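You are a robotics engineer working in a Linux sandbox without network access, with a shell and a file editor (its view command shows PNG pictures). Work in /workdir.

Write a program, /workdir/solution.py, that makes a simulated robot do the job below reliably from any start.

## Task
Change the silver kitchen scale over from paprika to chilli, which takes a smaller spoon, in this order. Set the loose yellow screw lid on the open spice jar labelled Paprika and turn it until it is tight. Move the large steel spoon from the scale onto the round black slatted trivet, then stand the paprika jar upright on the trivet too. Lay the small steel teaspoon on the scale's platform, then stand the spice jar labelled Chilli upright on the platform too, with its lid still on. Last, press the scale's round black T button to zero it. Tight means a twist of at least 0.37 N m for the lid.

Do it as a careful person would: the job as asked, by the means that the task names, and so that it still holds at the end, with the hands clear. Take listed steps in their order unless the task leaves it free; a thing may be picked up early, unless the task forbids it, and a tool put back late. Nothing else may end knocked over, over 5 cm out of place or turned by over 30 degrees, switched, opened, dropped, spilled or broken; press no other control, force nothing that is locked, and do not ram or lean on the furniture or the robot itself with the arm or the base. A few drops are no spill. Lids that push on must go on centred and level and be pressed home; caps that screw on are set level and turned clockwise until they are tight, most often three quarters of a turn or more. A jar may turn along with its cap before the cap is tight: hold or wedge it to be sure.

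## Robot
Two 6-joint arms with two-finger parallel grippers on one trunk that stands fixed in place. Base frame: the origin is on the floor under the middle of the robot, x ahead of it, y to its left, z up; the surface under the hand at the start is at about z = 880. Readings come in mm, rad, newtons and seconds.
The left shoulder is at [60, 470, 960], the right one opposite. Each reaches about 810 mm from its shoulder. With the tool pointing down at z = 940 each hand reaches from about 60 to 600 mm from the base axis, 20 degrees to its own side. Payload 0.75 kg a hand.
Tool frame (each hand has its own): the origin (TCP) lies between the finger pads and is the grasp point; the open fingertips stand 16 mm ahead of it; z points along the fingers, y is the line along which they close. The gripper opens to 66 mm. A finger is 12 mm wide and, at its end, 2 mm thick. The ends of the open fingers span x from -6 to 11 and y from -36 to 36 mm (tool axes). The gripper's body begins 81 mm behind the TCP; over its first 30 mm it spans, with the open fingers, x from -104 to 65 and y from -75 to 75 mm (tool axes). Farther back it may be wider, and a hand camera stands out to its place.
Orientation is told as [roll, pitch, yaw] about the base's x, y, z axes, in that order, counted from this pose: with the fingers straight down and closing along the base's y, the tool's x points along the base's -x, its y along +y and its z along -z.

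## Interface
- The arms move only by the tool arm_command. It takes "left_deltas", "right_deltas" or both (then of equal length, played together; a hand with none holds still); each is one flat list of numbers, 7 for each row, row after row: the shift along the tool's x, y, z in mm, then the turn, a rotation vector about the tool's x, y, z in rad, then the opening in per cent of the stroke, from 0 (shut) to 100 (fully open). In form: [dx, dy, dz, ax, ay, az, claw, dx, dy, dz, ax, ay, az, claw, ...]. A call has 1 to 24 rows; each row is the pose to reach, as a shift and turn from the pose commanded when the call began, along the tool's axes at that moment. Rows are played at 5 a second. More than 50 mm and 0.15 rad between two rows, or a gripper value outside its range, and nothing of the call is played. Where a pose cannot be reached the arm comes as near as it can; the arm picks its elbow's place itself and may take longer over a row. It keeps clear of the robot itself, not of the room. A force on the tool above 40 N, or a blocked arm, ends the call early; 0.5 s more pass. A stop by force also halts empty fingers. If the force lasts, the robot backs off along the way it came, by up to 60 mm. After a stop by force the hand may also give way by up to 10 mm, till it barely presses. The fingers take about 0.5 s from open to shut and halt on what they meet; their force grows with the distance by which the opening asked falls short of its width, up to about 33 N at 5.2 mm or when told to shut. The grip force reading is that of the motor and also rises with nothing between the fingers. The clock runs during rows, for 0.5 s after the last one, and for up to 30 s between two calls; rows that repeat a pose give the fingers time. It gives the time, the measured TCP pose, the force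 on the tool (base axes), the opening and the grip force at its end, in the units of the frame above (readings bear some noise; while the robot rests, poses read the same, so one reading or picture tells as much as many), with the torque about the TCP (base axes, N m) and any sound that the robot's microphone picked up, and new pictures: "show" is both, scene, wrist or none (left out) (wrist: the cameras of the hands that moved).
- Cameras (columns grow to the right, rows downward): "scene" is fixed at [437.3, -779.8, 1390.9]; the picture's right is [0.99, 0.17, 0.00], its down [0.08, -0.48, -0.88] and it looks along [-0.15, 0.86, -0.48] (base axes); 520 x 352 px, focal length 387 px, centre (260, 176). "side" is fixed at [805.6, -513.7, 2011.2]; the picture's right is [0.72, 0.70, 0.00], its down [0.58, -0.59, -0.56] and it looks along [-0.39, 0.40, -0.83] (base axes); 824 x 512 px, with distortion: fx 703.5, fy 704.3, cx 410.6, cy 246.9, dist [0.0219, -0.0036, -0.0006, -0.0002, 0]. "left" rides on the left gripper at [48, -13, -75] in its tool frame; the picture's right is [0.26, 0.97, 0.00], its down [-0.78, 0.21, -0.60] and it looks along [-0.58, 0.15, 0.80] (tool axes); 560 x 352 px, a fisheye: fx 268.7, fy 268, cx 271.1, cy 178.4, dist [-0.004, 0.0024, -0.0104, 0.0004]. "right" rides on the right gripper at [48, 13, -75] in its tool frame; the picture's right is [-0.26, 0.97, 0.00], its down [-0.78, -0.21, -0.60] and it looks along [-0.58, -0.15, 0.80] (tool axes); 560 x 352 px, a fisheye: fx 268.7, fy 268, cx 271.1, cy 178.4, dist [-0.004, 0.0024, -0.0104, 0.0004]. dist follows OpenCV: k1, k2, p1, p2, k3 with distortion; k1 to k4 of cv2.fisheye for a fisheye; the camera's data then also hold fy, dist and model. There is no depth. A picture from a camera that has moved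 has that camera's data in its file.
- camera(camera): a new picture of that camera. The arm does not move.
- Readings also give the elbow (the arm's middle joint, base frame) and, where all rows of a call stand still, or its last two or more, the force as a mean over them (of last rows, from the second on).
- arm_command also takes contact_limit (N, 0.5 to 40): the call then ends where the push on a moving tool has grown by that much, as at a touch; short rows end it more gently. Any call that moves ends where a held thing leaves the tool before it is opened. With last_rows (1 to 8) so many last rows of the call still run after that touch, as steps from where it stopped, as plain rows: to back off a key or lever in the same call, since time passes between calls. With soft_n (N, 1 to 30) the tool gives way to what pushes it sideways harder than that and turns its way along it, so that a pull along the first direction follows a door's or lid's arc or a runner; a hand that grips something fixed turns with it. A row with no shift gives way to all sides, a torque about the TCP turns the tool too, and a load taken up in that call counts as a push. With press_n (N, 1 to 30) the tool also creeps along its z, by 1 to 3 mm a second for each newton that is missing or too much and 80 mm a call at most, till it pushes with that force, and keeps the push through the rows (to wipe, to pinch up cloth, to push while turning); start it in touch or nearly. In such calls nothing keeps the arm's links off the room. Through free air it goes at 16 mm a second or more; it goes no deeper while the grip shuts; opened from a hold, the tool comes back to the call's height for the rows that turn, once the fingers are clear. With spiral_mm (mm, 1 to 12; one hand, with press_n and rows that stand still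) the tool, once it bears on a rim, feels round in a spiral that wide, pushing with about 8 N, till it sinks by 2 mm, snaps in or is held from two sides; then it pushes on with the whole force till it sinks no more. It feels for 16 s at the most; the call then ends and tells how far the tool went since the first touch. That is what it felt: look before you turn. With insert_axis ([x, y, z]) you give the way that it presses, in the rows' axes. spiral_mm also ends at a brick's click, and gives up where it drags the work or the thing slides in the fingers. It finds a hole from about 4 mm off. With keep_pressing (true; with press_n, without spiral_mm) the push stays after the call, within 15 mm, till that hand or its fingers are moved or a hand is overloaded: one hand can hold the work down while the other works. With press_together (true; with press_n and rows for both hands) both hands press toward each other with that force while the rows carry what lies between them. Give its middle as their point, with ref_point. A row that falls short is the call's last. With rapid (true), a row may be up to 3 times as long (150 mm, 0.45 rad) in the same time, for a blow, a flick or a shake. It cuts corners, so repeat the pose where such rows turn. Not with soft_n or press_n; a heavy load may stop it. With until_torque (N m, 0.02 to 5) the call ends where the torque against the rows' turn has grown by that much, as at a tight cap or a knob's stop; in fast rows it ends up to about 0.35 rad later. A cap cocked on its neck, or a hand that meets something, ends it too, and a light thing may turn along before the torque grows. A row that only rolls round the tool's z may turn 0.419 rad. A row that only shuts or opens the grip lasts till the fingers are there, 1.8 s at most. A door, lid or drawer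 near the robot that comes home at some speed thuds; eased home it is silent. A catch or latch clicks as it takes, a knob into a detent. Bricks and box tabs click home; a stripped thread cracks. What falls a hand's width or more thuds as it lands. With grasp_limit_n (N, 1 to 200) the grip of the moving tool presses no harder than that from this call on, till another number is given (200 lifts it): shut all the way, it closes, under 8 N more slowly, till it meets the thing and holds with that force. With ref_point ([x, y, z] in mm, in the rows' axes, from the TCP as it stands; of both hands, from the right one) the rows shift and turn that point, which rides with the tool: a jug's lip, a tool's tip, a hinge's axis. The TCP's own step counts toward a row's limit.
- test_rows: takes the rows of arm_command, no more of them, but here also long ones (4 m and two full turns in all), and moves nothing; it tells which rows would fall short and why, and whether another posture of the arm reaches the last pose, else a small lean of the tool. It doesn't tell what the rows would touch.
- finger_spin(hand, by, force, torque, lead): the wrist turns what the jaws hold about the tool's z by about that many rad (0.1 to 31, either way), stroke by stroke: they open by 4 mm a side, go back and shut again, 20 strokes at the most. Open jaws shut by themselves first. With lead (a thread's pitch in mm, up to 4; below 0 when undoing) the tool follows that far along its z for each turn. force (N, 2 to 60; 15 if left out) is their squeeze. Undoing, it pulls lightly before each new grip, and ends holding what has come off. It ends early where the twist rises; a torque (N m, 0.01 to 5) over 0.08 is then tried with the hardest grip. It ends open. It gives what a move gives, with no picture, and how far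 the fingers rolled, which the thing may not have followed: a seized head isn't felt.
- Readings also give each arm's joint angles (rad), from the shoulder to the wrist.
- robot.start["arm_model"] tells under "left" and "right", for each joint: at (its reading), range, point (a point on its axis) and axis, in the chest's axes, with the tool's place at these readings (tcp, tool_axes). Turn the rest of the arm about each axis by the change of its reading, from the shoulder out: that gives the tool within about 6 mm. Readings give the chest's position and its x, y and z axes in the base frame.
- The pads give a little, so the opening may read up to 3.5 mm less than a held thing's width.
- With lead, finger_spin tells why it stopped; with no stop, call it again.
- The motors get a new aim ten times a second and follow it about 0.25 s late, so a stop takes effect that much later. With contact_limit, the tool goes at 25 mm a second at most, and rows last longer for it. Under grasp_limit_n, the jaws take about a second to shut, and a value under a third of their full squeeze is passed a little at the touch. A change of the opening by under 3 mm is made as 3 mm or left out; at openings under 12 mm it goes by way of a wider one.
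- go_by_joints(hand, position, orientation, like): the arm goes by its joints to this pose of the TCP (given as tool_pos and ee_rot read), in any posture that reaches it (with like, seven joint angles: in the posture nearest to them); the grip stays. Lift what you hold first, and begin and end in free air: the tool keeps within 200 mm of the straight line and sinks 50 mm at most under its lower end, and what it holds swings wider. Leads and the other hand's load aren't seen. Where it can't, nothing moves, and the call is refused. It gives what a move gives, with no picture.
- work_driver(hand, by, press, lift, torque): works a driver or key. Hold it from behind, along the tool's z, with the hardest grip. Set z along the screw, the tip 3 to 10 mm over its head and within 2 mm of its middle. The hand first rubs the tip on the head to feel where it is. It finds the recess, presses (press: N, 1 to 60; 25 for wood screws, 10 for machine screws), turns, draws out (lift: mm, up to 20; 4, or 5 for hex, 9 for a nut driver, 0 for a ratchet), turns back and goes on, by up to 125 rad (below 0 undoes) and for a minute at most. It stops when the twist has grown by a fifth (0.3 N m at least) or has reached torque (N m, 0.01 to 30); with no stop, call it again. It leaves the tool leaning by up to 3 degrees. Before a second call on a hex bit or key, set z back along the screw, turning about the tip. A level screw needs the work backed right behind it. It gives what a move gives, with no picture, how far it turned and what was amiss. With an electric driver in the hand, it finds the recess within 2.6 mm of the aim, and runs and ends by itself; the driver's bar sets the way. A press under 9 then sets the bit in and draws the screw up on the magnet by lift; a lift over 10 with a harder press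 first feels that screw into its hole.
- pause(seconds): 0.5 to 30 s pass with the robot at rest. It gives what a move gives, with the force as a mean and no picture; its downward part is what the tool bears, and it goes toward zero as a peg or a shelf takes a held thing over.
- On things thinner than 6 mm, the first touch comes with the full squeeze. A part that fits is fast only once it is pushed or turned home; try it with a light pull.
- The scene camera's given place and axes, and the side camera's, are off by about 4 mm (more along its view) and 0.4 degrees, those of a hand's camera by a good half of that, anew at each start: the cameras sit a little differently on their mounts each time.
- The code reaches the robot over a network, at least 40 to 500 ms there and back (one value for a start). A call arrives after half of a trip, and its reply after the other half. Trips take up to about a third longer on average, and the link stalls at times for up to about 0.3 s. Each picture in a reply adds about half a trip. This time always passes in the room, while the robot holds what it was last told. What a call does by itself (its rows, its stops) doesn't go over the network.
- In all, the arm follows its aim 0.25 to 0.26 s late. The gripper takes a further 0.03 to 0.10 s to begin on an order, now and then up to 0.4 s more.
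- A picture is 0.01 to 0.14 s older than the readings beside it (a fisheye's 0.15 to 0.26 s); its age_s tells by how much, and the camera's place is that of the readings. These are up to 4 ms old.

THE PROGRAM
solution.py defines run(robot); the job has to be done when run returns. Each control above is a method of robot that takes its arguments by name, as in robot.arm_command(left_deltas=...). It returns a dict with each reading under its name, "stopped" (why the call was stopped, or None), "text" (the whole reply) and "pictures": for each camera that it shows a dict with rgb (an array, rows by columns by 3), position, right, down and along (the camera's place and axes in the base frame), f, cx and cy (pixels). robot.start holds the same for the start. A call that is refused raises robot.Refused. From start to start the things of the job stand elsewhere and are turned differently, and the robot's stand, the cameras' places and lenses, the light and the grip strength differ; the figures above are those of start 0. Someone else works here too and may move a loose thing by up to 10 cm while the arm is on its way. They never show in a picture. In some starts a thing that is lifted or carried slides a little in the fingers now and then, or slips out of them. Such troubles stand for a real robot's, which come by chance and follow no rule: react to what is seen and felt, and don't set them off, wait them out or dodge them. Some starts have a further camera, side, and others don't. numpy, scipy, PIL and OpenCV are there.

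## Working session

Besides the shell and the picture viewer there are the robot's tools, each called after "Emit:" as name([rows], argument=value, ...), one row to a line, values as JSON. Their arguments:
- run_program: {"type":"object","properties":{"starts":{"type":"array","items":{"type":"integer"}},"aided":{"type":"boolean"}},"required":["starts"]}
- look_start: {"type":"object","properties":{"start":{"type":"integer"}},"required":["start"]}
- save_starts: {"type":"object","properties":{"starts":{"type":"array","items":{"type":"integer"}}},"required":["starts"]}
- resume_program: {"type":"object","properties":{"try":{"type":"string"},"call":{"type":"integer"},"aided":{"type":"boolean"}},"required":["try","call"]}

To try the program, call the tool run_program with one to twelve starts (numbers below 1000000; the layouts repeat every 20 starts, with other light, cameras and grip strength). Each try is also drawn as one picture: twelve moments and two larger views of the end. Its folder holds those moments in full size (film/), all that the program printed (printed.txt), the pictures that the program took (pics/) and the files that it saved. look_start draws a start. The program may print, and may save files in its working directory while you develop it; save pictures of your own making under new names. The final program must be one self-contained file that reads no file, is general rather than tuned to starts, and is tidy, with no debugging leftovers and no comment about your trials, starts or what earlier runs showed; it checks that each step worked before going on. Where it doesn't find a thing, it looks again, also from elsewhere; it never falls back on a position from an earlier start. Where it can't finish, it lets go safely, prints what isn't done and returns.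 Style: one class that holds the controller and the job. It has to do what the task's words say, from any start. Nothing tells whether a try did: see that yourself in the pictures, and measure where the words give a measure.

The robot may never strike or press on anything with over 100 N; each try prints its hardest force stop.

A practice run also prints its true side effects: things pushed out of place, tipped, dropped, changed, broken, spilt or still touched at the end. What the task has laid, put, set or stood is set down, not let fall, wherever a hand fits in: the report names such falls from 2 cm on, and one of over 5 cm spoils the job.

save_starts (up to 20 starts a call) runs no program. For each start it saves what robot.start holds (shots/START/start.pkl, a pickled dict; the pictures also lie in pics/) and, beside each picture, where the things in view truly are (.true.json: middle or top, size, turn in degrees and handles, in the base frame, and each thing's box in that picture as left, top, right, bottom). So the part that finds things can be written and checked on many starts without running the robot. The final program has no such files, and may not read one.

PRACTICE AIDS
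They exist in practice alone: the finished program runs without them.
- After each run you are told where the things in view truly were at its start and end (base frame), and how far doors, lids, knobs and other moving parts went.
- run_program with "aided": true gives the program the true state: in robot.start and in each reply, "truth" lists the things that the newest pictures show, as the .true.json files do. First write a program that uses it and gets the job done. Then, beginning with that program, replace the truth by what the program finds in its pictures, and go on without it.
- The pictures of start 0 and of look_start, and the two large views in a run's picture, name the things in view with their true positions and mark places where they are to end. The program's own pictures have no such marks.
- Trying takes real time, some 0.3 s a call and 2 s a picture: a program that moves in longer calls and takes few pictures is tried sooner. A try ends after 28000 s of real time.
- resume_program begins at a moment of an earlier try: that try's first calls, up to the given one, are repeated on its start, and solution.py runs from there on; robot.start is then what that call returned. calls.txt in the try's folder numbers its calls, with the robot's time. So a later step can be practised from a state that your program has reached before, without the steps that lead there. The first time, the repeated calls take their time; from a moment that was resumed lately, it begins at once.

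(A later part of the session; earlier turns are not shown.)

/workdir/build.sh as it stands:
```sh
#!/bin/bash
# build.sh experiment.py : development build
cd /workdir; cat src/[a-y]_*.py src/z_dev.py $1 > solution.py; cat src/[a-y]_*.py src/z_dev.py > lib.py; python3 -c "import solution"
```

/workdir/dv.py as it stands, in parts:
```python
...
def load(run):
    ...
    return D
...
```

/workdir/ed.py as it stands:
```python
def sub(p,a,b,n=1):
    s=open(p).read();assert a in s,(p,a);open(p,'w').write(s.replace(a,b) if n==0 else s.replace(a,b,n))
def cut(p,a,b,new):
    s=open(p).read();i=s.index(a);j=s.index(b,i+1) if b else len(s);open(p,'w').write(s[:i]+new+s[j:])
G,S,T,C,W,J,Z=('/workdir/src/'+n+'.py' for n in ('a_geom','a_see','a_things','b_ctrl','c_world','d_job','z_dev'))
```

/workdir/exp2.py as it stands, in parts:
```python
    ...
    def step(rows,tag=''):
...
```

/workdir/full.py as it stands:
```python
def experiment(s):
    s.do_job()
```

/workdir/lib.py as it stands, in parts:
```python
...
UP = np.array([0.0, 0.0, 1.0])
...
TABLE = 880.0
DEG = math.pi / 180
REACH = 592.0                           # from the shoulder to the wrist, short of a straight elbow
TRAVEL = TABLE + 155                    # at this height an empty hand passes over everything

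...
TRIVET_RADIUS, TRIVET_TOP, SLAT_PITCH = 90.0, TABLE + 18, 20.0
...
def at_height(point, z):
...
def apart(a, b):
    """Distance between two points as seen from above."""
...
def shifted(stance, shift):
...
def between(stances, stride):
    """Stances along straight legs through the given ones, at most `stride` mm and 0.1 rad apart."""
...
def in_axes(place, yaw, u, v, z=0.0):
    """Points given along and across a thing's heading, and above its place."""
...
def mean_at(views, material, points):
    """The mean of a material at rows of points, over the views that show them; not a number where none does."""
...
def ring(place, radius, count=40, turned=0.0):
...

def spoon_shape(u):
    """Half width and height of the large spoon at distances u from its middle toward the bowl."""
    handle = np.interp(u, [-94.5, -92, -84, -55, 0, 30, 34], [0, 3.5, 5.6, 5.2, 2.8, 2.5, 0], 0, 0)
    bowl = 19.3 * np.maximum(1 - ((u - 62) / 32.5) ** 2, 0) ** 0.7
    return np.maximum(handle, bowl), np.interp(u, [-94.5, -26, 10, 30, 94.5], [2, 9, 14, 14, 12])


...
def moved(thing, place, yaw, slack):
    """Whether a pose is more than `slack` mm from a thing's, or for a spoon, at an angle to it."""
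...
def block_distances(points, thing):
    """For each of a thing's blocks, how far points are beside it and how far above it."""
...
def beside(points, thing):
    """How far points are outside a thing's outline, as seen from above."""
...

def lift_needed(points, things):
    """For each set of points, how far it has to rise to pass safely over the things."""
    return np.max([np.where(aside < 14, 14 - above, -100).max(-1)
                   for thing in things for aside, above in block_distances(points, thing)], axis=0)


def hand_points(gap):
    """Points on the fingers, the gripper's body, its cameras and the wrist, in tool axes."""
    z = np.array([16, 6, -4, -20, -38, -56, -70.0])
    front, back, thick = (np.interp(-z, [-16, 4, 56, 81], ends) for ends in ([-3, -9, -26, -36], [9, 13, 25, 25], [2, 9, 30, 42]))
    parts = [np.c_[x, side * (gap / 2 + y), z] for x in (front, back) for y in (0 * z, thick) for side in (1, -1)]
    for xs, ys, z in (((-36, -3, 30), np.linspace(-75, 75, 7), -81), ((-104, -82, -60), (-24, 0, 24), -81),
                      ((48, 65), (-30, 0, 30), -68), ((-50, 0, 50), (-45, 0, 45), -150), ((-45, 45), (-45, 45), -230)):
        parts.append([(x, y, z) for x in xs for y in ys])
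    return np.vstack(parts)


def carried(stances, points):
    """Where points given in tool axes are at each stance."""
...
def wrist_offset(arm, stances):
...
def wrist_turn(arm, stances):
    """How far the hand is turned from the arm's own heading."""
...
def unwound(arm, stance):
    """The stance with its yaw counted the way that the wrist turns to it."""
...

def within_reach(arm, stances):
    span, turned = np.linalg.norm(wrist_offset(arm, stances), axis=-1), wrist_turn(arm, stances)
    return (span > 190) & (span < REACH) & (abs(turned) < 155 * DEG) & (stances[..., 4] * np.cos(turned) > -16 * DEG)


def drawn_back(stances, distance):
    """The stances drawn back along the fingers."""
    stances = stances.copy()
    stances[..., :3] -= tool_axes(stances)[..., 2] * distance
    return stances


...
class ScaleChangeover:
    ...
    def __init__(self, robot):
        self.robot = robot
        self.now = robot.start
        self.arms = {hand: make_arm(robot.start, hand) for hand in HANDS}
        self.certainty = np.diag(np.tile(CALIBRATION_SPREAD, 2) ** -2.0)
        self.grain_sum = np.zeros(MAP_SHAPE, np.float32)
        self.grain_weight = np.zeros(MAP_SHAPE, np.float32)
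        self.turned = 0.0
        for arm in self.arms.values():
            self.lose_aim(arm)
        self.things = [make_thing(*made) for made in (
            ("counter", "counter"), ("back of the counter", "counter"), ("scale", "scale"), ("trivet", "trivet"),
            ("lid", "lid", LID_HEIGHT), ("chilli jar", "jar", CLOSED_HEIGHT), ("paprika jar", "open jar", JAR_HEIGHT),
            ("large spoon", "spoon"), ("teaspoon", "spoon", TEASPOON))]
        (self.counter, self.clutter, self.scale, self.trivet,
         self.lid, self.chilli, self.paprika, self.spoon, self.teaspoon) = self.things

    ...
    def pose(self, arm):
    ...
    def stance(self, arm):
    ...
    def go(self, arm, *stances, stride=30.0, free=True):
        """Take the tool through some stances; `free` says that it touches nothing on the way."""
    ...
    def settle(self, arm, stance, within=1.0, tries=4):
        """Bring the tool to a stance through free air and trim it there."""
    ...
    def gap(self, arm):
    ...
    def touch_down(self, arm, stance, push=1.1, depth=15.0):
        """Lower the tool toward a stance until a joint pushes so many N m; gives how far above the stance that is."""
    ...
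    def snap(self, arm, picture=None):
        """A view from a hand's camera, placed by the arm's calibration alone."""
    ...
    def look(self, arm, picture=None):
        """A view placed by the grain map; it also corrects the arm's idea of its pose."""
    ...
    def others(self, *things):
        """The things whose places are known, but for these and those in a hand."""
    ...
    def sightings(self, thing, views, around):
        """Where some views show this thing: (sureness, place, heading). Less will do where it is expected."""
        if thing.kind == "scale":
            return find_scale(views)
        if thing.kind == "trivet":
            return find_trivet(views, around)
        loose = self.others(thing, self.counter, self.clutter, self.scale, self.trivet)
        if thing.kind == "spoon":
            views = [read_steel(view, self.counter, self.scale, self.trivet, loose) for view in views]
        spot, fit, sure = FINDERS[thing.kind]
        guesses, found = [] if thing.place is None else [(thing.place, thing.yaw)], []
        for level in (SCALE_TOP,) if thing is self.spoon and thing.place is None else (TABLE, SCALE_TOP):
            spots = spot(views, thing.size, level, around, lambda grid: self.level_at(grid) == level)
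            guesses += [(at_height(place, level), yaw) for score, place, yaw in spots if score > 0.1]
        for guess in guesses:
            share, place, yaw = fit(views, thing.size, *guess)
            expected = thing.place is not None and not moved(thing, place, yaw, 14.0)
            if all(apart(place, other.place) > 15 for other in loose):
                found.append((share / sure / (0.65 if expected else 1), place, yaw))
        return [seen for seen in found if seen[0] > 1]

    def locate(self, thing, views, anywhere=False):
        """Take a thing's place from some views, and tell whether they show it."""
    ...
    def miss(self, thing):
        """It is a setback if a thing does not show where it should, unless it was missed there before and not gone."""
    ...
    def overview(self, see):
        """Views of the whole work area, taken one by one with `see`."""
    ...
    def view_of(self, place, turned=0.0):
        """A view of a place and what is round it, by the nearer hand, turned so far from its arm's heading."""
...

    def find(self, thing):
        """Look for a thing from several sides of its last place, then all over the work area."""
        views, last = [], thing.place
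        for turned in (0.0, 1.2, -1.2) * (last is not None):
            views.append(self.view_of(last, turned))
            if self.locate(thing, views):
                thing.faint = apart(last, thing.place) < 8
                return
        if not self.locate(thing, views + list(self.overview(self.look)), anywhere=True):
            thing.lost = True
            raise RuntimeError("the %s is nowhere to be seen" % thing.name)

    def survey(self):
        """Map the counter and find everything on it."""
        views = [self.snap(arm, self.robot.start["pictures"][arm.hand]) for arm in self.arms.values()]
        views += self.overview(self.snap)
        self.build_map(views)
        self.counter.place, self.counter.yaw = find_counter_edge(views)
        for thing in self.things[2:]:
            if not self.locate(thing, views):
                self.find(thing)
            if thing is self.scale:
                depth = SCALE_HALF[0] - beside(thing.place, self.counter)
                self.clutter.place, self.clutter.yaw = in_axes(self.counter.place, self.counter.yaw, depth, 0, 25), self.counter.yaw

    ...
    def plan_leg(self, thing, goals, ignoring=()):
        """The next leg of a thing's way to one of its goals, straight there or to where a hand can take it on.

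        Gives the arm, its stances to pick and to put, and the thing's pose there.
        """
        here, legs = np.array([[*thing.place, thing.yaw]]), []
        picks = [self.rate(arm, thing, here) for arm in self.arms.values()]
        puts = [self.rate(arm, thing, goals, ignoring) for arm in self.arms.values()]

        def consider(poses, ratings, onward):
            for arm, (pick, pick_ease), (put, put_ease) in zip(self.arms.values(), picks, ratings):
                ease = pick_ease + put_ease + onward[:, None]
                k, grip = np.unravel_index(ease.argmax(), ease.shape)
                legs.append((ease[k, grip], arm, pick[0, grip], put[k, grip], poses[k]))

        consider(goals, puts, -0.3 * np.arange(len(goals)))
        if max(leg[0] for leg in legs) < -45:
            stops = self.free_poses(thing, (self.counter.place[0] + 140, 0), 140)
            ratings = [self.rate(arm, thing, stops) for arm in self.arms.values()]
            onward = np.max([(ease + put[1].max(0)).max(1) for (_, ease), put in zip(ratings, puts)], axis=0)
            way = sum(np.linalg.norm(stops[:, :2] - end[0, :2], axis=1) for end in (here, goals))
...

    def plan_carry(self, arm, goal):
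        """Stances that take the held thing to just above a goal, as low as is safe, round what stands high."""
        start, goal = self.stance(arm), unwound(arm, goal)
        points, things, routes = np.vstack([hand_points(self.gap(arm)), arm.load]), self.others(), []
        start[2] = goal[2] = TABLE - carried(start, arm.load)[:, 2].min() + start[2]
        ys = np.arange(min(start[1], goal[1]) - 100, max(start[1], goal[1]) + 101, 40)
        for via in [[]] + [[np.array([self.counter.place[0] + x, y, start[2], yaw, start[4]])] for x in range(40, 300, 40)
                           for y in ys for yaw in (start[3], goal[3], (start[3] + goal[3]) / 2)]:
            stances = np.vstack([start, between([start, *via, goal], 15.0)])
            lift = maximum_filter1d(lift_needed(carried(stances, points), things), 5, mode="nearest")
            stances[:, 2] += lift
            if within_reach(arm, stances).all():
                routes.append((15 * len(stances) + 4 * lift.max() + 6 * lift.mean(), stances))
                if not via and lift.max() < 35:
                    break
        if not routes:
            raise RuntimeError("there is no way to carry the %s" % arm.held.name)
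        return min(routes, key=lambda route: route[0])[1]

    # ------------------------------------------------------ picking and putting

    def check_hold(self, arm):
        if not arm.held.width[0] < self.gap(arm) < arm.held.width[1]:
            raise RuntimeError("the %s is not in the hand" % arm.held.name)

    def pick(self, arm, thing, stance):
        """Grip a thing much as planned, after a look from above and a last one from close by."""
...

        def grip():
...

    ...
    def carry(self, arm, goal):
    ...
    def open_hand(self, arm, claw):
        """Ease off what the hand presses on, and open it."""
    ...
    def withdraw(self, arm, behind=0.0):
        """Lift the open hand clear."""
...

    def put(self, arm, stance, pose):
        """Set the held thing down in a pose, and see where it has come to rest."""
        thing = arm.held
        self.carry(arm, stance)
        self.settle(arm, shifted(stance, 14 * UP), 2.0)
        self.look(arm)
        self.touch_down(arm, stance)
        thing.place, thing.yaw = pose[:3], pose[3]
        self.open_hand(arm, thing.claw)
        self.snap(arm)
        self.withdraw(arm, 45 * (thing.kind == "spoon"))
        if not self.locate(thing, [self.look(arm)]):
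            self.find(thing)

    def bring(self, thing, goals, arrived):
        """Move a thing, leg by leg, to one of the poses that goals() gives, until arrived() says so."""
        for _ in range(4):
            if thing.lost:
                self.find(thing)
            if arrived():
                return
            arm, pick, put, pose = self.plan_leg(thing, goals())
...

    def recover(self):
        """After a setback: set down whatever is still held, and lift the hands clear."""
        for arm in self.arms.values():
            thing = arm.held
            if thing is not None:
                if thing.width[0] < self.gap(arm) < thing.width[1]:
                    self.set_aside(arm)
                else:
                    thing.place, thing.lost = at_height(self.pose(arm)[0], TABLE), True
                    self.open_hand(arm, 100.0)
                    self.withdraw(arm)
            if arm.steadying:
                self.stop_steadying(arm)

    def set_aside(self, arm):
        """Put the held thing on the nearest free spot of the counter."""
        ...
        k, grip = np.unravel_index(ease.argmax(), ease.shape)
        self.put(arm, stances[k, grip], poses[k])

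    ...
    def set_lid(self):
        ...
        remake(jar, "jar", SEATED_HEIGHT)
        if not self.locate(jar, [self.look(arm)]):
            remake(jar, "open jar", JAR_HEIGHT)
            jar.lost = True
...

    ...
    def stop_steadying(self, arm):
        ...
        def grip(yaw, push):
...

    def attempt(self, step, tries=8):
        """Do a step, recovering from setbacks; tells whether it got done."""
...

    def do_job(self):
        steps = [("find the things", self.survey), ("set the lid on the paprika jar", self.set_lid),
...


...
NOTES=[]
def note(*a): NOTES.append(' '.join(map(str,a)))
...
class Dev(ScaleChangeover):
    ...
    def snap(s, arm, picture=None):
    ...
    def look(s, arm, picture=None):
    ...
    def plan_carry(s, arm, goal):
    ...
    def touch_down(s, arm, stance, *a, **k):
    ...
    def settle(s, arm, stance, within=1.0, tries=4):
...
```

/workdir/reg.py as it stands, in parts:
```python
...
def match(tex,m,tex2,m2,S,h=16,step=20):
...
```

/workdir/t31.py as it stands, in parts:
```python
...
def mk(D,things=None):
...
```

View /workdir/tmp/a.png

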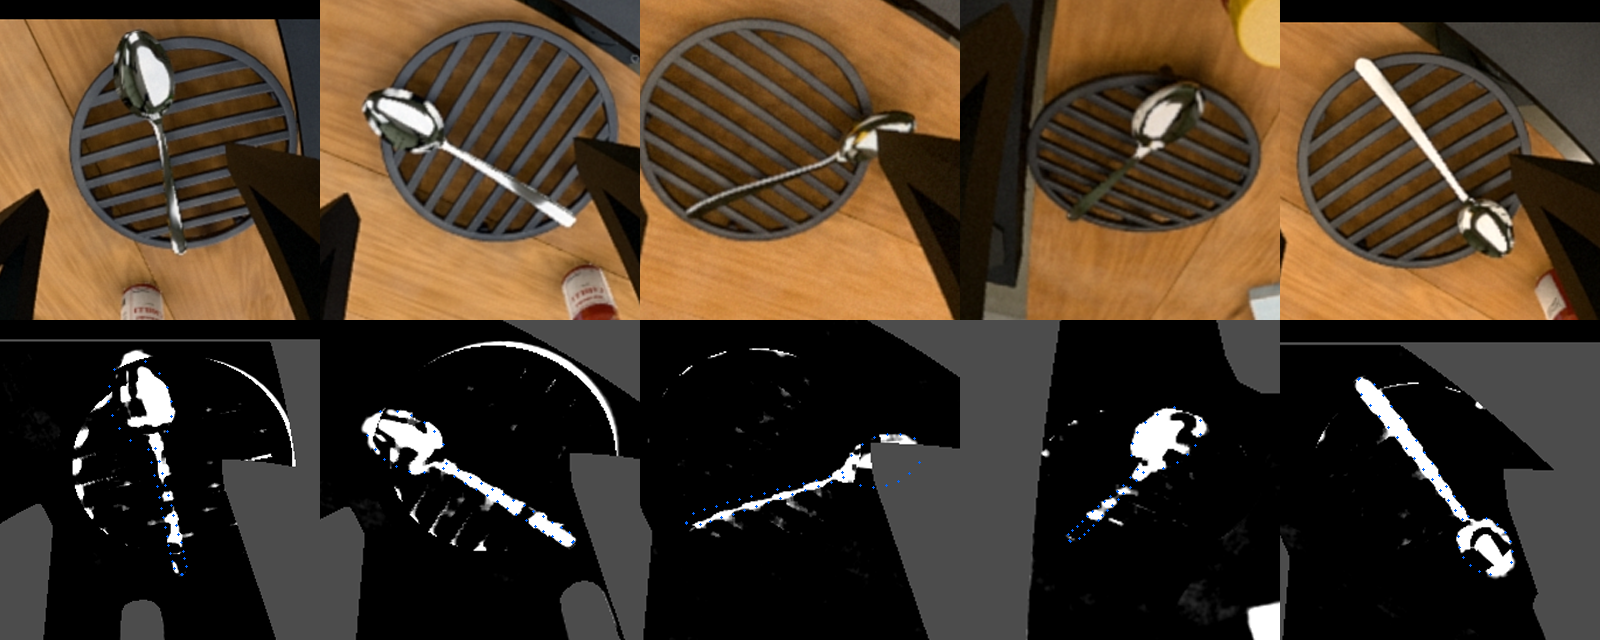

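```bash
cd /workdir && python3 - <<'E'
from ed import *
sub(G,"TRAVEL = TABLE + 155 ","CLEARANCE = 18.0                        # by which a carried thing passes over what is under it\nTRAVEL = TABLE + 155 ")
cut(T,"def lift_needed(","def hand_points(",'''def lift_needed(points, things, margin):
    """For each set of points, how far it has to rise to pass over the things that are within a margin of it."""
    return np.max([np.where(aside < margin, CLEARANCE - above, -100).max(-1)
                   for thing in things for aside, above in block_distances(points, thing)], axis=0)


''')
sub(C,"        self.turned = 0.0\n","        self.turned, self.setbacks = 0.0, 0\n")
cut(W,"    def find(self","    def survey(",'''    def look_around(self, thing):
        """Look for a thing from several sides of its last place; tells whether it was seen."""
        views, last = [], thing.place
        for turned in (0.0, 1.2, -1.2):
            views.append(self.view_of(last, turned))
            if self.locate(thing, views) or len(views) > 1 and self.locate(thing, views[-1:]):
                thing.faint = apart(last, thing.place) < 8
                return True
        return False

    def find(self, thing):
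        """Look for a thing round its last place, then all over the work area."""
        if thing.place is None or not self.look_around(thing):
            if not self.locate(thing, list(self.overview(self.look)), anywhere=True):
                thing.lost, self.setbacks = True, self.setbacks + 2
                raise RuntimeError("the %s is nowhere to be seen" % thing.name)

''')
sub(W,'''        Gives the arm, its stances to pick and to put, and the thing's pose there.
''','''        Gives the arm, its stances to pick and to put, and the thing's pose there. After setbacks it varies the grip.
''')
sub(W,"ease = pick_ease + put_ease + onward[:, None]\n","ease = pick_ease + put_ease + onward[:, None] + self.setbacks * np.cos(self.setbacks * np.arange(pick.shape[1]))\n")
cut(W,"    def plan_carry(","    # ------------------------------------------------------ picking",'''    def plan_carry(self, arm, goal):
        """Stances that take the held thing to just above a goal, as low as is safe, round what stands high."""
        start, goal = self.stance(arm), unwound(arm, goal)
        points, things = np.vstack([hand_points(self.gap(arm)), arm.load]), self.others()
        start[2] = goal[2] = TABLE - carried(start, arm.load)[:, 2].min() + start[2]
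        ys = np.arange(min(start[1], goal[1]) - 100, max(start[1], goal[1]) + 101, 40)
        detours = [[np.array([self.counter.place[0] + x, y, start[2], yaw, start[4]])]
                   for x in range(30, 300, 35) for y in ys for yaw in (start[3], goal[3], (start[3] + goal[3]) / 2)]
        for margin in (12, 6):
            routes = []
            for via in [[]] + detours:
                stances = np.vstack([start, between([start, *via, goal], 15.0)])
                lift = maximum_filter1d(lift_needed(carried(stances, points), things, margin), 5, mode="nearest")
                stances[:, 2] += lift
                if within_reach(arm, stances, 6.0).all():
                    if not via and lift.max() < CLEARANCE + 30:
                        return stances
                    routes.append((15 * len(stances) + 4 * lift.max() + 6 * lift.mean(), stances))
            if routes:
                return min(routes, key=lambda route: route[0])[1]
        raise RuntimeError("there is no way to carry the %s" % arm.held.name)

''')
cut(T,"def within_reach(","def drawn_back(",'''def within_reach(arm, stances, slack=0.0):
    """Which stances the arm takes with ease; `slack` allows so many more mm of stretch and degrees of wrist."""
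    span, turned = np.linalg.norm(wrist_offset(arm, stances), axis=-1), wrist_turn(arm, stances)
    return ((span > 190 - slack) & (span < REACH + slack) & (abs(turned) < (155 + slack) * DEG)
            & (stances[..., 4] * np.cos(turned) > -(16 + slack / 3) * DEG))


''')
cut(W,"    def check_hold(","    def pick(",'''    def holds(self, arm):
        return arm.held.width[0] < self.gap(arm) < arm.held.width[1]

    def check_hold(self, arm):
        if not self.holds(arm):
            raise RuntimeError("the %s is not properly in the hand" % arm.held.name)

''')
cut(W,"    def put(self","    def bring(",'''    def put(self, arm, stance, pose):
        """Carry the held thing to a pose, make sure of what it is to rest on, and set it down."""
        self.carry(arm, stance)
        self.settle(arm, shifted(stance, CLEARANCE * UP), 2.0)
        view = self.look(arm)
        if beside(pose[:3], self.trivet) < 0 and not shows_trivet(view, self.trivet):
            self.miss(self.trivet)
        self.check_hold(arm)
        self.set_down(arm, stance, pose)

    def set_down(self, arm, stance, pose):
        """Lower the held thing, let go and see where it has come to rest. The fingertips stay off the surface."""
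        thing = arm.held
        self.touch_down(arm, stance, depth=-1.0 if thing.kind == "spoon" else 15.0)
        thing.place, thing.yaw, thing.lost = pose[:3], pose[3], True
        self.open_hand(arm, thing.claw)
        self.withdraw(arm, 45 * (thing.kind == "spoon"))
        if not self.locate(thing, [self.look(arm)]):
            self.find(thing)

''')
cut(W,"    def recover(","    def set_aside(",'''    def recover(self):
        """After a setback: set down whatever may still be held, and lift the hands clear."""
        for arm in self.arms.values():
            thing = arm.held
            # A spoon that has rolled onto its edge in the fingers leaves no gap between them.
            if thing is not None and (self.holds(arm) or thing.kind == "spoon"):
                self.set_aside(arm)
            elif thing is not None:
                thing.place, thing.lost = at_height(self.pose(arm)[0], TABLE), True
                self.open_hand(arm, 100.0)
                self.withdraw(arm)
            if arm.steadying:
                self.stop_steadying(arm)

''')
sub(W,"        self.put(arm, stances[k, grip], poses[k])","        self.go(arm, *self.plan_carry(arm, stances[k, grip]), stride=16.0)\n        self.set_down(arm, stances[k, grip], poses[k])")
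sub(S,"def spoon_shape(",'''def shows_trivet(view, trivet):
    """Whether the trivet's rim is where it should be, so far as a view shows it."""
    rim, outside = mean_at([view], "black", np.array([ring(trivet.place, TRIVET_RADIUS + out, 72) for out in (-3.5, 14)]))
    seen = np.isfinite(rim)
    note('    rim', seen.sum(), np.mean(rim[seen] > 0.4) if seen.any() else '-')
    return seen.sum() < 8 or np.mean(rim[seen] > 0.4) > 0.55


def spoon_shape(''')
sub(S,'''    rim, outside = mean_at([view], "black", np.array([ring(trivet.place, TRIVET_RADIUS + out, 72) for out in (-3.5, 14)]))
''','''    rim = mean_at([view], "black", ring(trivet.place, TRIVET_RADIUS - 3.5, 72)[None])[0]
''')
sub(J,'''        self.snap(arm)
        self.withdraw(arm)
        lid.place''','''        self.withdraw(arm)
        lid.place''')
sub(J,"        if not self.locate(jar, [self.look(arm)]):\n            remake","        if not self.locate(jar, [self.look(arm)]) and not self.look_around(jar):\n            remake")
cut(J,"    def attempt(","    def do_job(",'''    def attempt(self, step, tries=10):
        """Do a step, recovering from setbacks; tells whether it got done."""
        self.setbacks = 0
        while self.setbacks < tries:
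            try:
                self.recover()
                step()
                return True
            except (RuntimeError, self.robot.Refused) as setback:
                print("setback:", setback)
                note("SETBACK", setback)
                self.setbacks += 1
        return False

''')
E
./build.sh full.py; cat > t46.py <<'E'
from t31 import *
import lib
for run in sys.argv[1:]:
    D=load(run)
    for i,v in enumerate(D['views']):
        if v.tag.startswith('put') and v.held:
            s=mk(D,v.things)
            if beside(v.tool[0],s.trivet)<0:
                out=[]
                for sh in ([0,0,0],[5,0,0],[0,5,0],[15,0,0],[0,15,0],[-15,0,0],[0,-15,0],[40,0,0],[0,40,0],[-40,0,0],[0,-40,0]):
                    t=copy.deepcopy(s.trivet);t.place=t.place+sh;shows_trivet(v,t);out.append(lib.NOTES[-1].split()[1:])
                print(run,i,v.held,out[0][0],[o[1][:4] for o in out])
E
python3 t46.py 012_start16{0,5,6,7,8,9} 010_start13{0,1}
```

```text
012_start160 34 large spoon 29 ['1.0', '0.53', '0.75', '0.19', '0.46', '0.6', '0.42', '0.12', '0.33', '0.76', '0.29']
012_start165 36 large spoon 25 ['0.96', '0.38', '0.88', '0.15', '0.6', '0.6', '0.43', '0.1', '0.62', '0.70', '0.33']
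012_start165 57 paprika jar 21 ['1.0', '0.68', '0.59', '0.27', '0.25', '0.4', '0.22', '0.26', '0.38', '0.36', '0.16']
012_start166 34 large spoon 27 ['1.0', '0.75', '0.46', '0.59', '0.15', '0.61', '0.18', '0.31', '0.09', '0.40', '0.13']
012_start166 40 paprika jar 29 ['0.82', '0.51', '0.53', '0.16', '0.28', '0.37', '0.24', '0.16', '0.32', '0.26', '0.12']
012_start167 30 large spoon 29 ['1.0', '0.42', '0.85', '0.22', '0.71', '0.32', '0.43', '0.16', '0.53', '0.63', '0.33']
012_start167 36 paprika jar 26 ['0.96', '0.53', '0.51', '0.30', '0.2', '0.44', '0.18', '0.17', '0.18', '0.08', '0.13']
012_start168 42 large spoon 24 ['1.0', '0.76', '0.6', '0.48', '0.20', '0.45', '0.16', '0.40', '0.20', '0.38', '0.13']
012_start168 48 paprika jar 24 ['0.95', '0.56', '0.54', '0.37', '0.17', '0.26', '0.16', '0.18', '0.09', '0.28', '0.11']
012_start169 34 large spoon 25 ['1.0', '0.70', '0.5', '0.57', '0.21', '0.53', '0.15', '0.37', '0.21', '0.44', '0.14']
012_start169 40 paprika jar 29 ['0.82', '0.35', '0.46', '0.24', '0.25', '0.28', '0.28', '0.10', '0.33', '0.36', '0.15']
010_start130 42 large spoon 25 ['0.92', '0.65', '0.48', '0.5', '0.21', '0.58', '0.16', '0.44', '0.15', '0.41', '0.20']
010_start130 48 paprika jar 26 ['0.96', '0.44', '0.60', '0.22', '0.36', '0.60', '0.14', '0.20', '0.32', '0.2', '0.20']
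010_start131 42 large spoon 27 ['1.0', '0.62', '0.46', '0.44', '0.24', '0.44', '0.22', '0.23', '0.19', '0.26', '0.17']
010_start131 48 paprika jar 28 ['0.89', '0.44', '0.42', '0.37', '0.33', '0.33', '0.34', '0.2', '0.18', '0.33', '0.26']
```

```bash
cd /workdir && python3 - <<'E'
from ed import *
cut(S,"def shows_trivet(","def spoon_shape(",'''def shows_trivet(view, trivet, counter):
    """Whether the trivet's rim is where it should be, with bare counter round it, so far as a view shows that."""
    rings = np.array([ring(trivet.place, TRIVET_RADIUS + out, 72) for out in (-3.5, 14, 22)])
    black = mean_at([view], "black", rings)
    seen = np.isfinite(black[0])
    right = (black[0] > 0.4) & ~((black[1:] > 0.4) & (beside(rings[1:], counter) < -8)).any(0)
    note('    rim', seen.sum(), np.mean(right[seen]) if seen.any() else '-')
    return seen.sum() < 8 or right[seen].mean() > 0.55


''')
sub(W,"shows_trivet(view, self.trivet)","shows_trivet(view, self.trivet, self.counter)")
sub(W,"views, last = [], thing.place\n","views, last, missed = [], thing.place, thing.lost\n")
sub(W,"thing.faint = apart(last, thing.place) < 8","thing.faint = missed and apart(last, thing.place) < 8")
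sub('/workdir/t46.py',"shows_trivet(v,t)","shows_trivet(v,t,s.counter)")
E
./build.sh full.py; python3 t46.py 012_start16{0,5,6,7,8,9} 010_start13{0,1}; cat t20.py
```

```text
012_start160 34 large spoon 29 ['0.93', '0.33', '0.72', '0.06', '0.42', '0.6', '0.35', '0.03', '0.21', '0.70', '0.18']
012_start165 36 large spoon 25 ['0.96', '0.38', '0.88', '0.15', '0.6', '0.6', '0.43', '0.03', '0.44', '0.58', '0.28']
012_start165 57 paprika jar 21 ['1.0', '0.68', '0.59', '0.27', '0.25', '0.4', '0.22', '0.11', '0.22', '0.21', '0.08']
012_start166 34 large spoon 27 ['1.0', '0.75', '0.46', '0.59', '0.11', '0.61', '0.18', '0.20', '0.04', '0.33', '0.10']
012_start166 40 paprika jar 29 ['0.82', '0.51', '0.5', '0.16', '0.28', '0.34', '0.24', '0.06', '0.21', '0.11', '0.12']
012_start167 30 large spoon 29 ['0.75', '0.32', '0.64', '0.22', '0.60', '0.32', '0.34', '0.0', '0.34', '0.46', '0.19']
012_start167 36 paprika jar 26 ['0.96', '0.53', '0.51', '0.30', '0.2', '0.44', '0.18', '0.07', '0.0', '0.0', '0.03']
012_start168 42 large spoon 24 ['1.0', '0.76', '0.6', '0.48', '0.20', '0.45', '0.16', '0.25', '0.08', '0.23', '0.04']
012_start168 48 paprika jar 24 ['0.95', '0.56', '0.54', '0.37', '0.17', '0.26', '0.16', '0.07', '0.09', '0.14', '0.03']
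012_start169 34 large spoon 25 ['1.0', '0.66', '0.5', '0.57', '0.21', '0.53', '0.15', '0.29', '0.10', '0.32', '0.07']
012_start169 40 paprika jar 29 ['0.82', '0.35', '0.46', '0.24', '0.21', '0.25', '0.28', '0.07', '0.29', '0.16', '0.11']
010_start130 42 large spoon 25 ['0.92', '0.65', '0.48', '0.5', '0.21', '0.58', '0.16', '0.40', '0.1', '0.37', '0.12']
010_start130 48 paprika jar 26 ['0.96', '0.44', '0.60', '0.22', '0.36', '0.57', '0.14', '0.17', '0.12', '0.08', '0.12']
010_start131 42 large spoon 27 ['1.0', '0.62', '0.46', '0.44', '0.24', '0.44', '0.22', '0.19', '0.09', '0.19', '0.06']
010_start131 48 paprika jar 28 ['0.89', '0.44', '0.42', '0.37', '0.33', '0.33', '0.34', '0.13', '0.11', '0.20', '0.23']
from dv import *
import lib
class R: pass
for run in sorted(glob.glob('runs/005_*')):
    D=load(run[5:]);n=int(run.split('start')[1]);T=truth(n)
    r=R();r.start=D['start'];s=Dev(r);s.arms=D['arms']
    for a in s.arms.values(): a.held=None
    V=D['views'][:10]
    for i,v in enumerate(V): v.index=i
    t=time.process_time()
    s.counter.place,s.counter.yaw=find_counter_edge(V)
    NOTES.clear()
    for th in s.things[1:]: s.locate(th,V)
    out=[]
    for th,k in zip(s.things[1:],('kitchen scale','trivet','lid','chilli','paprika','spoon','teaspoon')):
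        out.append('%s %s'%(k[:4],'NONE' if th.place is None else (th.place-T[k][0])[:2].round().astype(int)))
    print(n,s.counter.place[0],round(np.degrees(s.counter.yaw)),*out,'%.1fs'%(time.process_time()-t))
    print('    ',[[x[:4] for x in eval(l[l.index("] [")+2:])] for l in NOTES])
```

```bash
cd /workdir && python3 - <<'E'
from ed import *
sub(S,"right[seen].mean() > 0.55","right[seen].mean() > 0.6")
sub(W,'''        if not self.locate(thing, [self.look(arm)]):
            self.find(thing)

    def bring(''','''        views = [self.look(arm)]
        if beside(thing.place, self.trivet) < 0:
            self.locate(self.trivet, views)
        if not self.locate(thing, views):
            self.find(thing)

    def bring(''')
sub('/workdir/t20.py',"    for th in s.things[1:]: s.locate(th,V)\n","    s.clutter.place,s.clutter.yaw=in_axes(s.counter.place,s.counter.yaw,335,0,25),s.counter.yaw\n    for th in s.things[2:]: s.locate(th,V)\n")
sub('/workdir/t20.py',"zip(s.things[1:]","zip(s.things[2:]")
sub('/workdir/t20.py',"sorted(glob.glob('runs/005_*'))","sorted(glob.glob('runs/005_*')+glob.glob('runs/012_*[0256789]'))")
sub('/workdir/t20.py',"    print('    ',[[x[:4] for x in eval(l[l.index(\"] [\")+2:])] for l in NOTES])","    print('    ',' | '.join(' '.join(x[:4] for x in eval(l[l.index(\"] [\")+2:])) for l in NOTES))")
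E
./build.sh full.py; python3 t20.py
```

```text
101 198.0 1 kitc [-5  1] triv [-1  1] lid [-4  0] chil [-5 -3] papr [-5  1] spoo [-5  2] teas [-5 -2] 11.9s
     0.88 | 1.00 | 1.48 1.43 | 1.21 | 1.70 1.67 1.67 | 1.04 | 1.66 1.66
102 200.0 -1 kitc [ 1 -6] triv [-3 -2] lid [ 0 -4] chil [-2 -2] papr [ 0 -5] spoo [  1 -10] teas [ 3 -4] 13.6s
     0.94 | 1.00 | 1.51 1.48 1.48 | 1.50 | 1.60 1.60 1.59 | 1.12 1.11 | 1.77 1.77
103 202.0 0 kitc [-1  3] triv [2 7] lid [0 4] chil [1 5] papr [-1  4] spoo [-5  1] teas [-2  4] 10.7s
     0.93 | 1.00 | 1.62 1.62 1.52 | 1.55 1.23 | 1.47 1.47 1.47 | 1.03 | 1.78 1.77 1.77
104 200.0 0 kitc [ 0 -4] triv [-3  0] lid [-1 -3] chil [-1 -2] papr [-1 -4] spoo NONE teas [ 1 -2] 9.3s
     0.94 | 1.00 | 1.52 1.52 1.49 | 1.54 | 1.93 1.93 |  | 1.74 1.74 1.73
105 198.0 0 kitc [-5  1] triv [-1  3] lid [-4  1] chil [-2  2] papr [-5  1] spoo [-8  3] teas [-4  1] 11.4s
     0.94 | 0.90 | 1.34 1.31 1.26 | 1.59 | 1.71 1.71 | 1.29 1.23 1.21 | 1.94 1.93
106 200.0 1 kitc [-4  3] triv [1 3] lid [-3  2] chil [-1  3] papr [-3  3] spoo [-8  1] teas [-4  2] 11.8s
     0.89 | 0.85 | 1.54 1.46 1.39 | 1.49 1.49 1.45 | 1.73 1.73 1.73 | 1.05 1.05 1.04 | 1.93 1.92 1.79
107 204.0 0 kitc [1 1] triv [4 1] lid [2 0] chil [2 2] papr [1 2] spoo NONE teas [1 1] 10.4s
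     0.81 | 1.00 | 1.29 1.29 1.28 | 1.40 | 1.85 1.85 1.74 |  | 1.75 1.75 1.75
108 202.0 0 kitc [ 1 -1] triv [3 0] lid [ 1 -2] chil [ 2 -1] papr [ 1 -1] spoo [2 0] teas [ 1 -2] 10.1s
     0.89 | 0.94 | 1.29 1.26 1.25 | 1.38 1.37 | 1.56 1.56 1.44 | 1.05 1.05 1.01 | 1.97 1.96 1.96
110 248.0 1 kitc [-5  4] triv [3 7] lid [-2  3] chil [0 5] papr [-6  4] spoo [-9  3] teas [-5  2] 9.5s
     0.77 | 0.89 | 1.51 | 1.45 | 1.64 1.64 1.64 | 1.28 1.28 1.22 | 1.48 1.48 1.42
111 246.0 0 kitc [-5 -1] triv [-5  1] lid [-5  0] chil [-5  0] papr [-6  0] spoo [-7  0] teas [-4  1] 11.7s
     0.91 | 1.00 | 1.49 1.35 1.21 | 1.41 | 1.86 1.78 1.75 | 1.16 1.13 1.11 | 1.71 1.11
112 208.0 -1 kitc [ 9 -6] triv [ 5 -5] lid [ 8 -5] chil [ 7 -5] papr [ 8 -7] spoo NONE teas [ 8 -5] 12.8s
     0.90 | 1.00 | 1.55 1.55 | 1.66 1.66 1.65 | 1.81 1.81 1.81 |  | 1.82 1.81
116 202.0 0 kitc [ 0 -1] triv [0 1] lid [0 0] chil [0 0] papr [ 0 -1] spoo [ 0 -3] teas [ 1 -3] 8.5s
     0.91 | 0.88 | 1.59 1.58 1.48 | 1.66 | 1.37 1.37 1.37 | 1.01 | 1.54 1.48
160 206.0 0 kitc [ 5 -4] triv [ 4 -3] lid [ 5 -4] chil [ 4 -4] papr [ 5 -4] spoo [ 5 -2] teas [ 6 -4] 7.3s
     0.94 | 1.00 | 1.64 1.64 1.60 | 1.59 | 1.96 1.96 1.94 | 1.20 1.18 1.18 | 2.01 2.01 2.01
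162 200.0 0 kitc [ 0 -5] triv [-4 -1] lid [-2 -3] chil [-3 -2] papr [-1 -4] spoo [-1 -8] teas [ 1 -4] 6.6s
     0.95 | 1.00 | 1.34 1.32 1.30 | 1.44 1.44 | 1.79 1.79 1.79 | 1.12 1.04 | 1.61
165 198.0 0 kitc [-4  1] triv [-1  2] lid [-4  2] chil [-3  1] papr [-4  1] spoo [-7  0] teas [-3  1] 6.8s
     0.89 | 0.86 | 1.36 1.36 1.34 | 1.41 1.40 | 1.67 1.67 1.65 | 1.11 1.10 | 1.85 1.84
166 200.0 1 kitc [-3  4] triv [1 3] lid [-2  1] chil [0 3] papr [-3  4] spoo NONE teas [-3  2] 6.6s
     0.73 | 0.87 | 1.38 1.37 1.36 | 1.56 1.53 | 1.59 1.58 1.58 |  | 1.91 1.90 1.78
167 204.0 1 kitc [0 2] triv [4 3] lid [2 2] chil [2 2] papr [0 1] spoo NONE teas [1 1] 6.8s
     0.89 | 0.97 | 1.42 1.42 1.41 | 1.42 1.41 | 1.67 1.66 1.65 |  | 1.59 1.59 1.56
168 202.0 0 kitc [ 2 -3] triv [ 2 -1] lid [ 2 -2] chil [ 1 -1] papr [ 2 -2] spoo [-2 -5] teas [ 2 -4] 6.7s
     0.88 | 0.95 | 1.32 1.29 1.24 | 1.25 1.24 1.19 | 1.47 1.42 1.40 | 1.07 1.04 | 1.64 1.64 1.64
169 198.0 0 kitc [-4  0] triv [-4  4] lid [-4  1] chil [-3  2] papr [-5  0] spoo [-7 -1] teas [-3  1] 6.7s
     0.86 | 0.76 | 1.52 1.52 1.52 | 1.29 | 1.97 1.82 1.82 | 1.05 | 1.65
```

```bash
cd /workdir && python3 - <<'E'
from ed import *
sub(W,'''            expected = thing.place is not None and not moved(thing, place, yaw, 14.0)
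            if all(apart(place, other.place) > 15 for other in loose):
                found.append((share / sure / (0.65 if expected else 1), place, yaw))
''','''            expected = thing.place is None or not moved(thing, place, yaw, 14.0)
            if all(apart(place, other.place) > 15 for other in loose):
                found.append((share / sure / (0.65 if expected else 0.85 if place[2] > TABLE else 1), place, yaw))
''')
E
./build.sh full.py; cat > rep.py <<'E'
# rep.py run-prefix... : terse digest of runs
import sys,glob,re
for pre in sys.argv[1:]:
  for d in sorted(glob.glob('runs/'+pre+'*')):
    try: L=open(d+'/notes.txt').read().split('\n')
    except: print('==',d[5:],'no notes');continue
    print('==',d[5:])
    for l in L:
        if re.match(r'SETBACK|  !!',l) and 'heard: click' not in l and 'stops so far' not in l: print('  ',l[:150])
    print('   seat tries',sum(l.startswith('in hand') for l in L)-1,'strokes',[(l.split()[1],re.search(r'([-.\d]+)\]',l)[1]) for l in L if l.startswith('stroke')],'rim',[l.split()[2][:4] for l in L if l.startswith('    rim')],
     'weak',[(m[1][:8],m[2],m[3][:4]) for l in L for m in [re.match(r"    see (.*?) (\[.*?\]) \['?(.*)",l)] if m and (m[3].startswith(']') or float(m[3][:4])<(.6 if m[1] in('trivet','scale') else 1.3))])
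    print('   handle',*[l.split()[1] for l in L if l.startswith('    handle')],'| touch',*[l.split()[1] for l in L if l.startswith('  touch')],'| gaps',*[l.split()[3] for l in L if l.startswith('  carry')],'| maxz',*[int(float(l.split()[6])-float(l.split()[5])) for l in L if l.startswith('  carry')],'| minmatch',min([int(re.search(r' n (\d+)',l)[1]) for l in L if l.startswith('  look')] or [0]))
E
```

```text
(no output)
```

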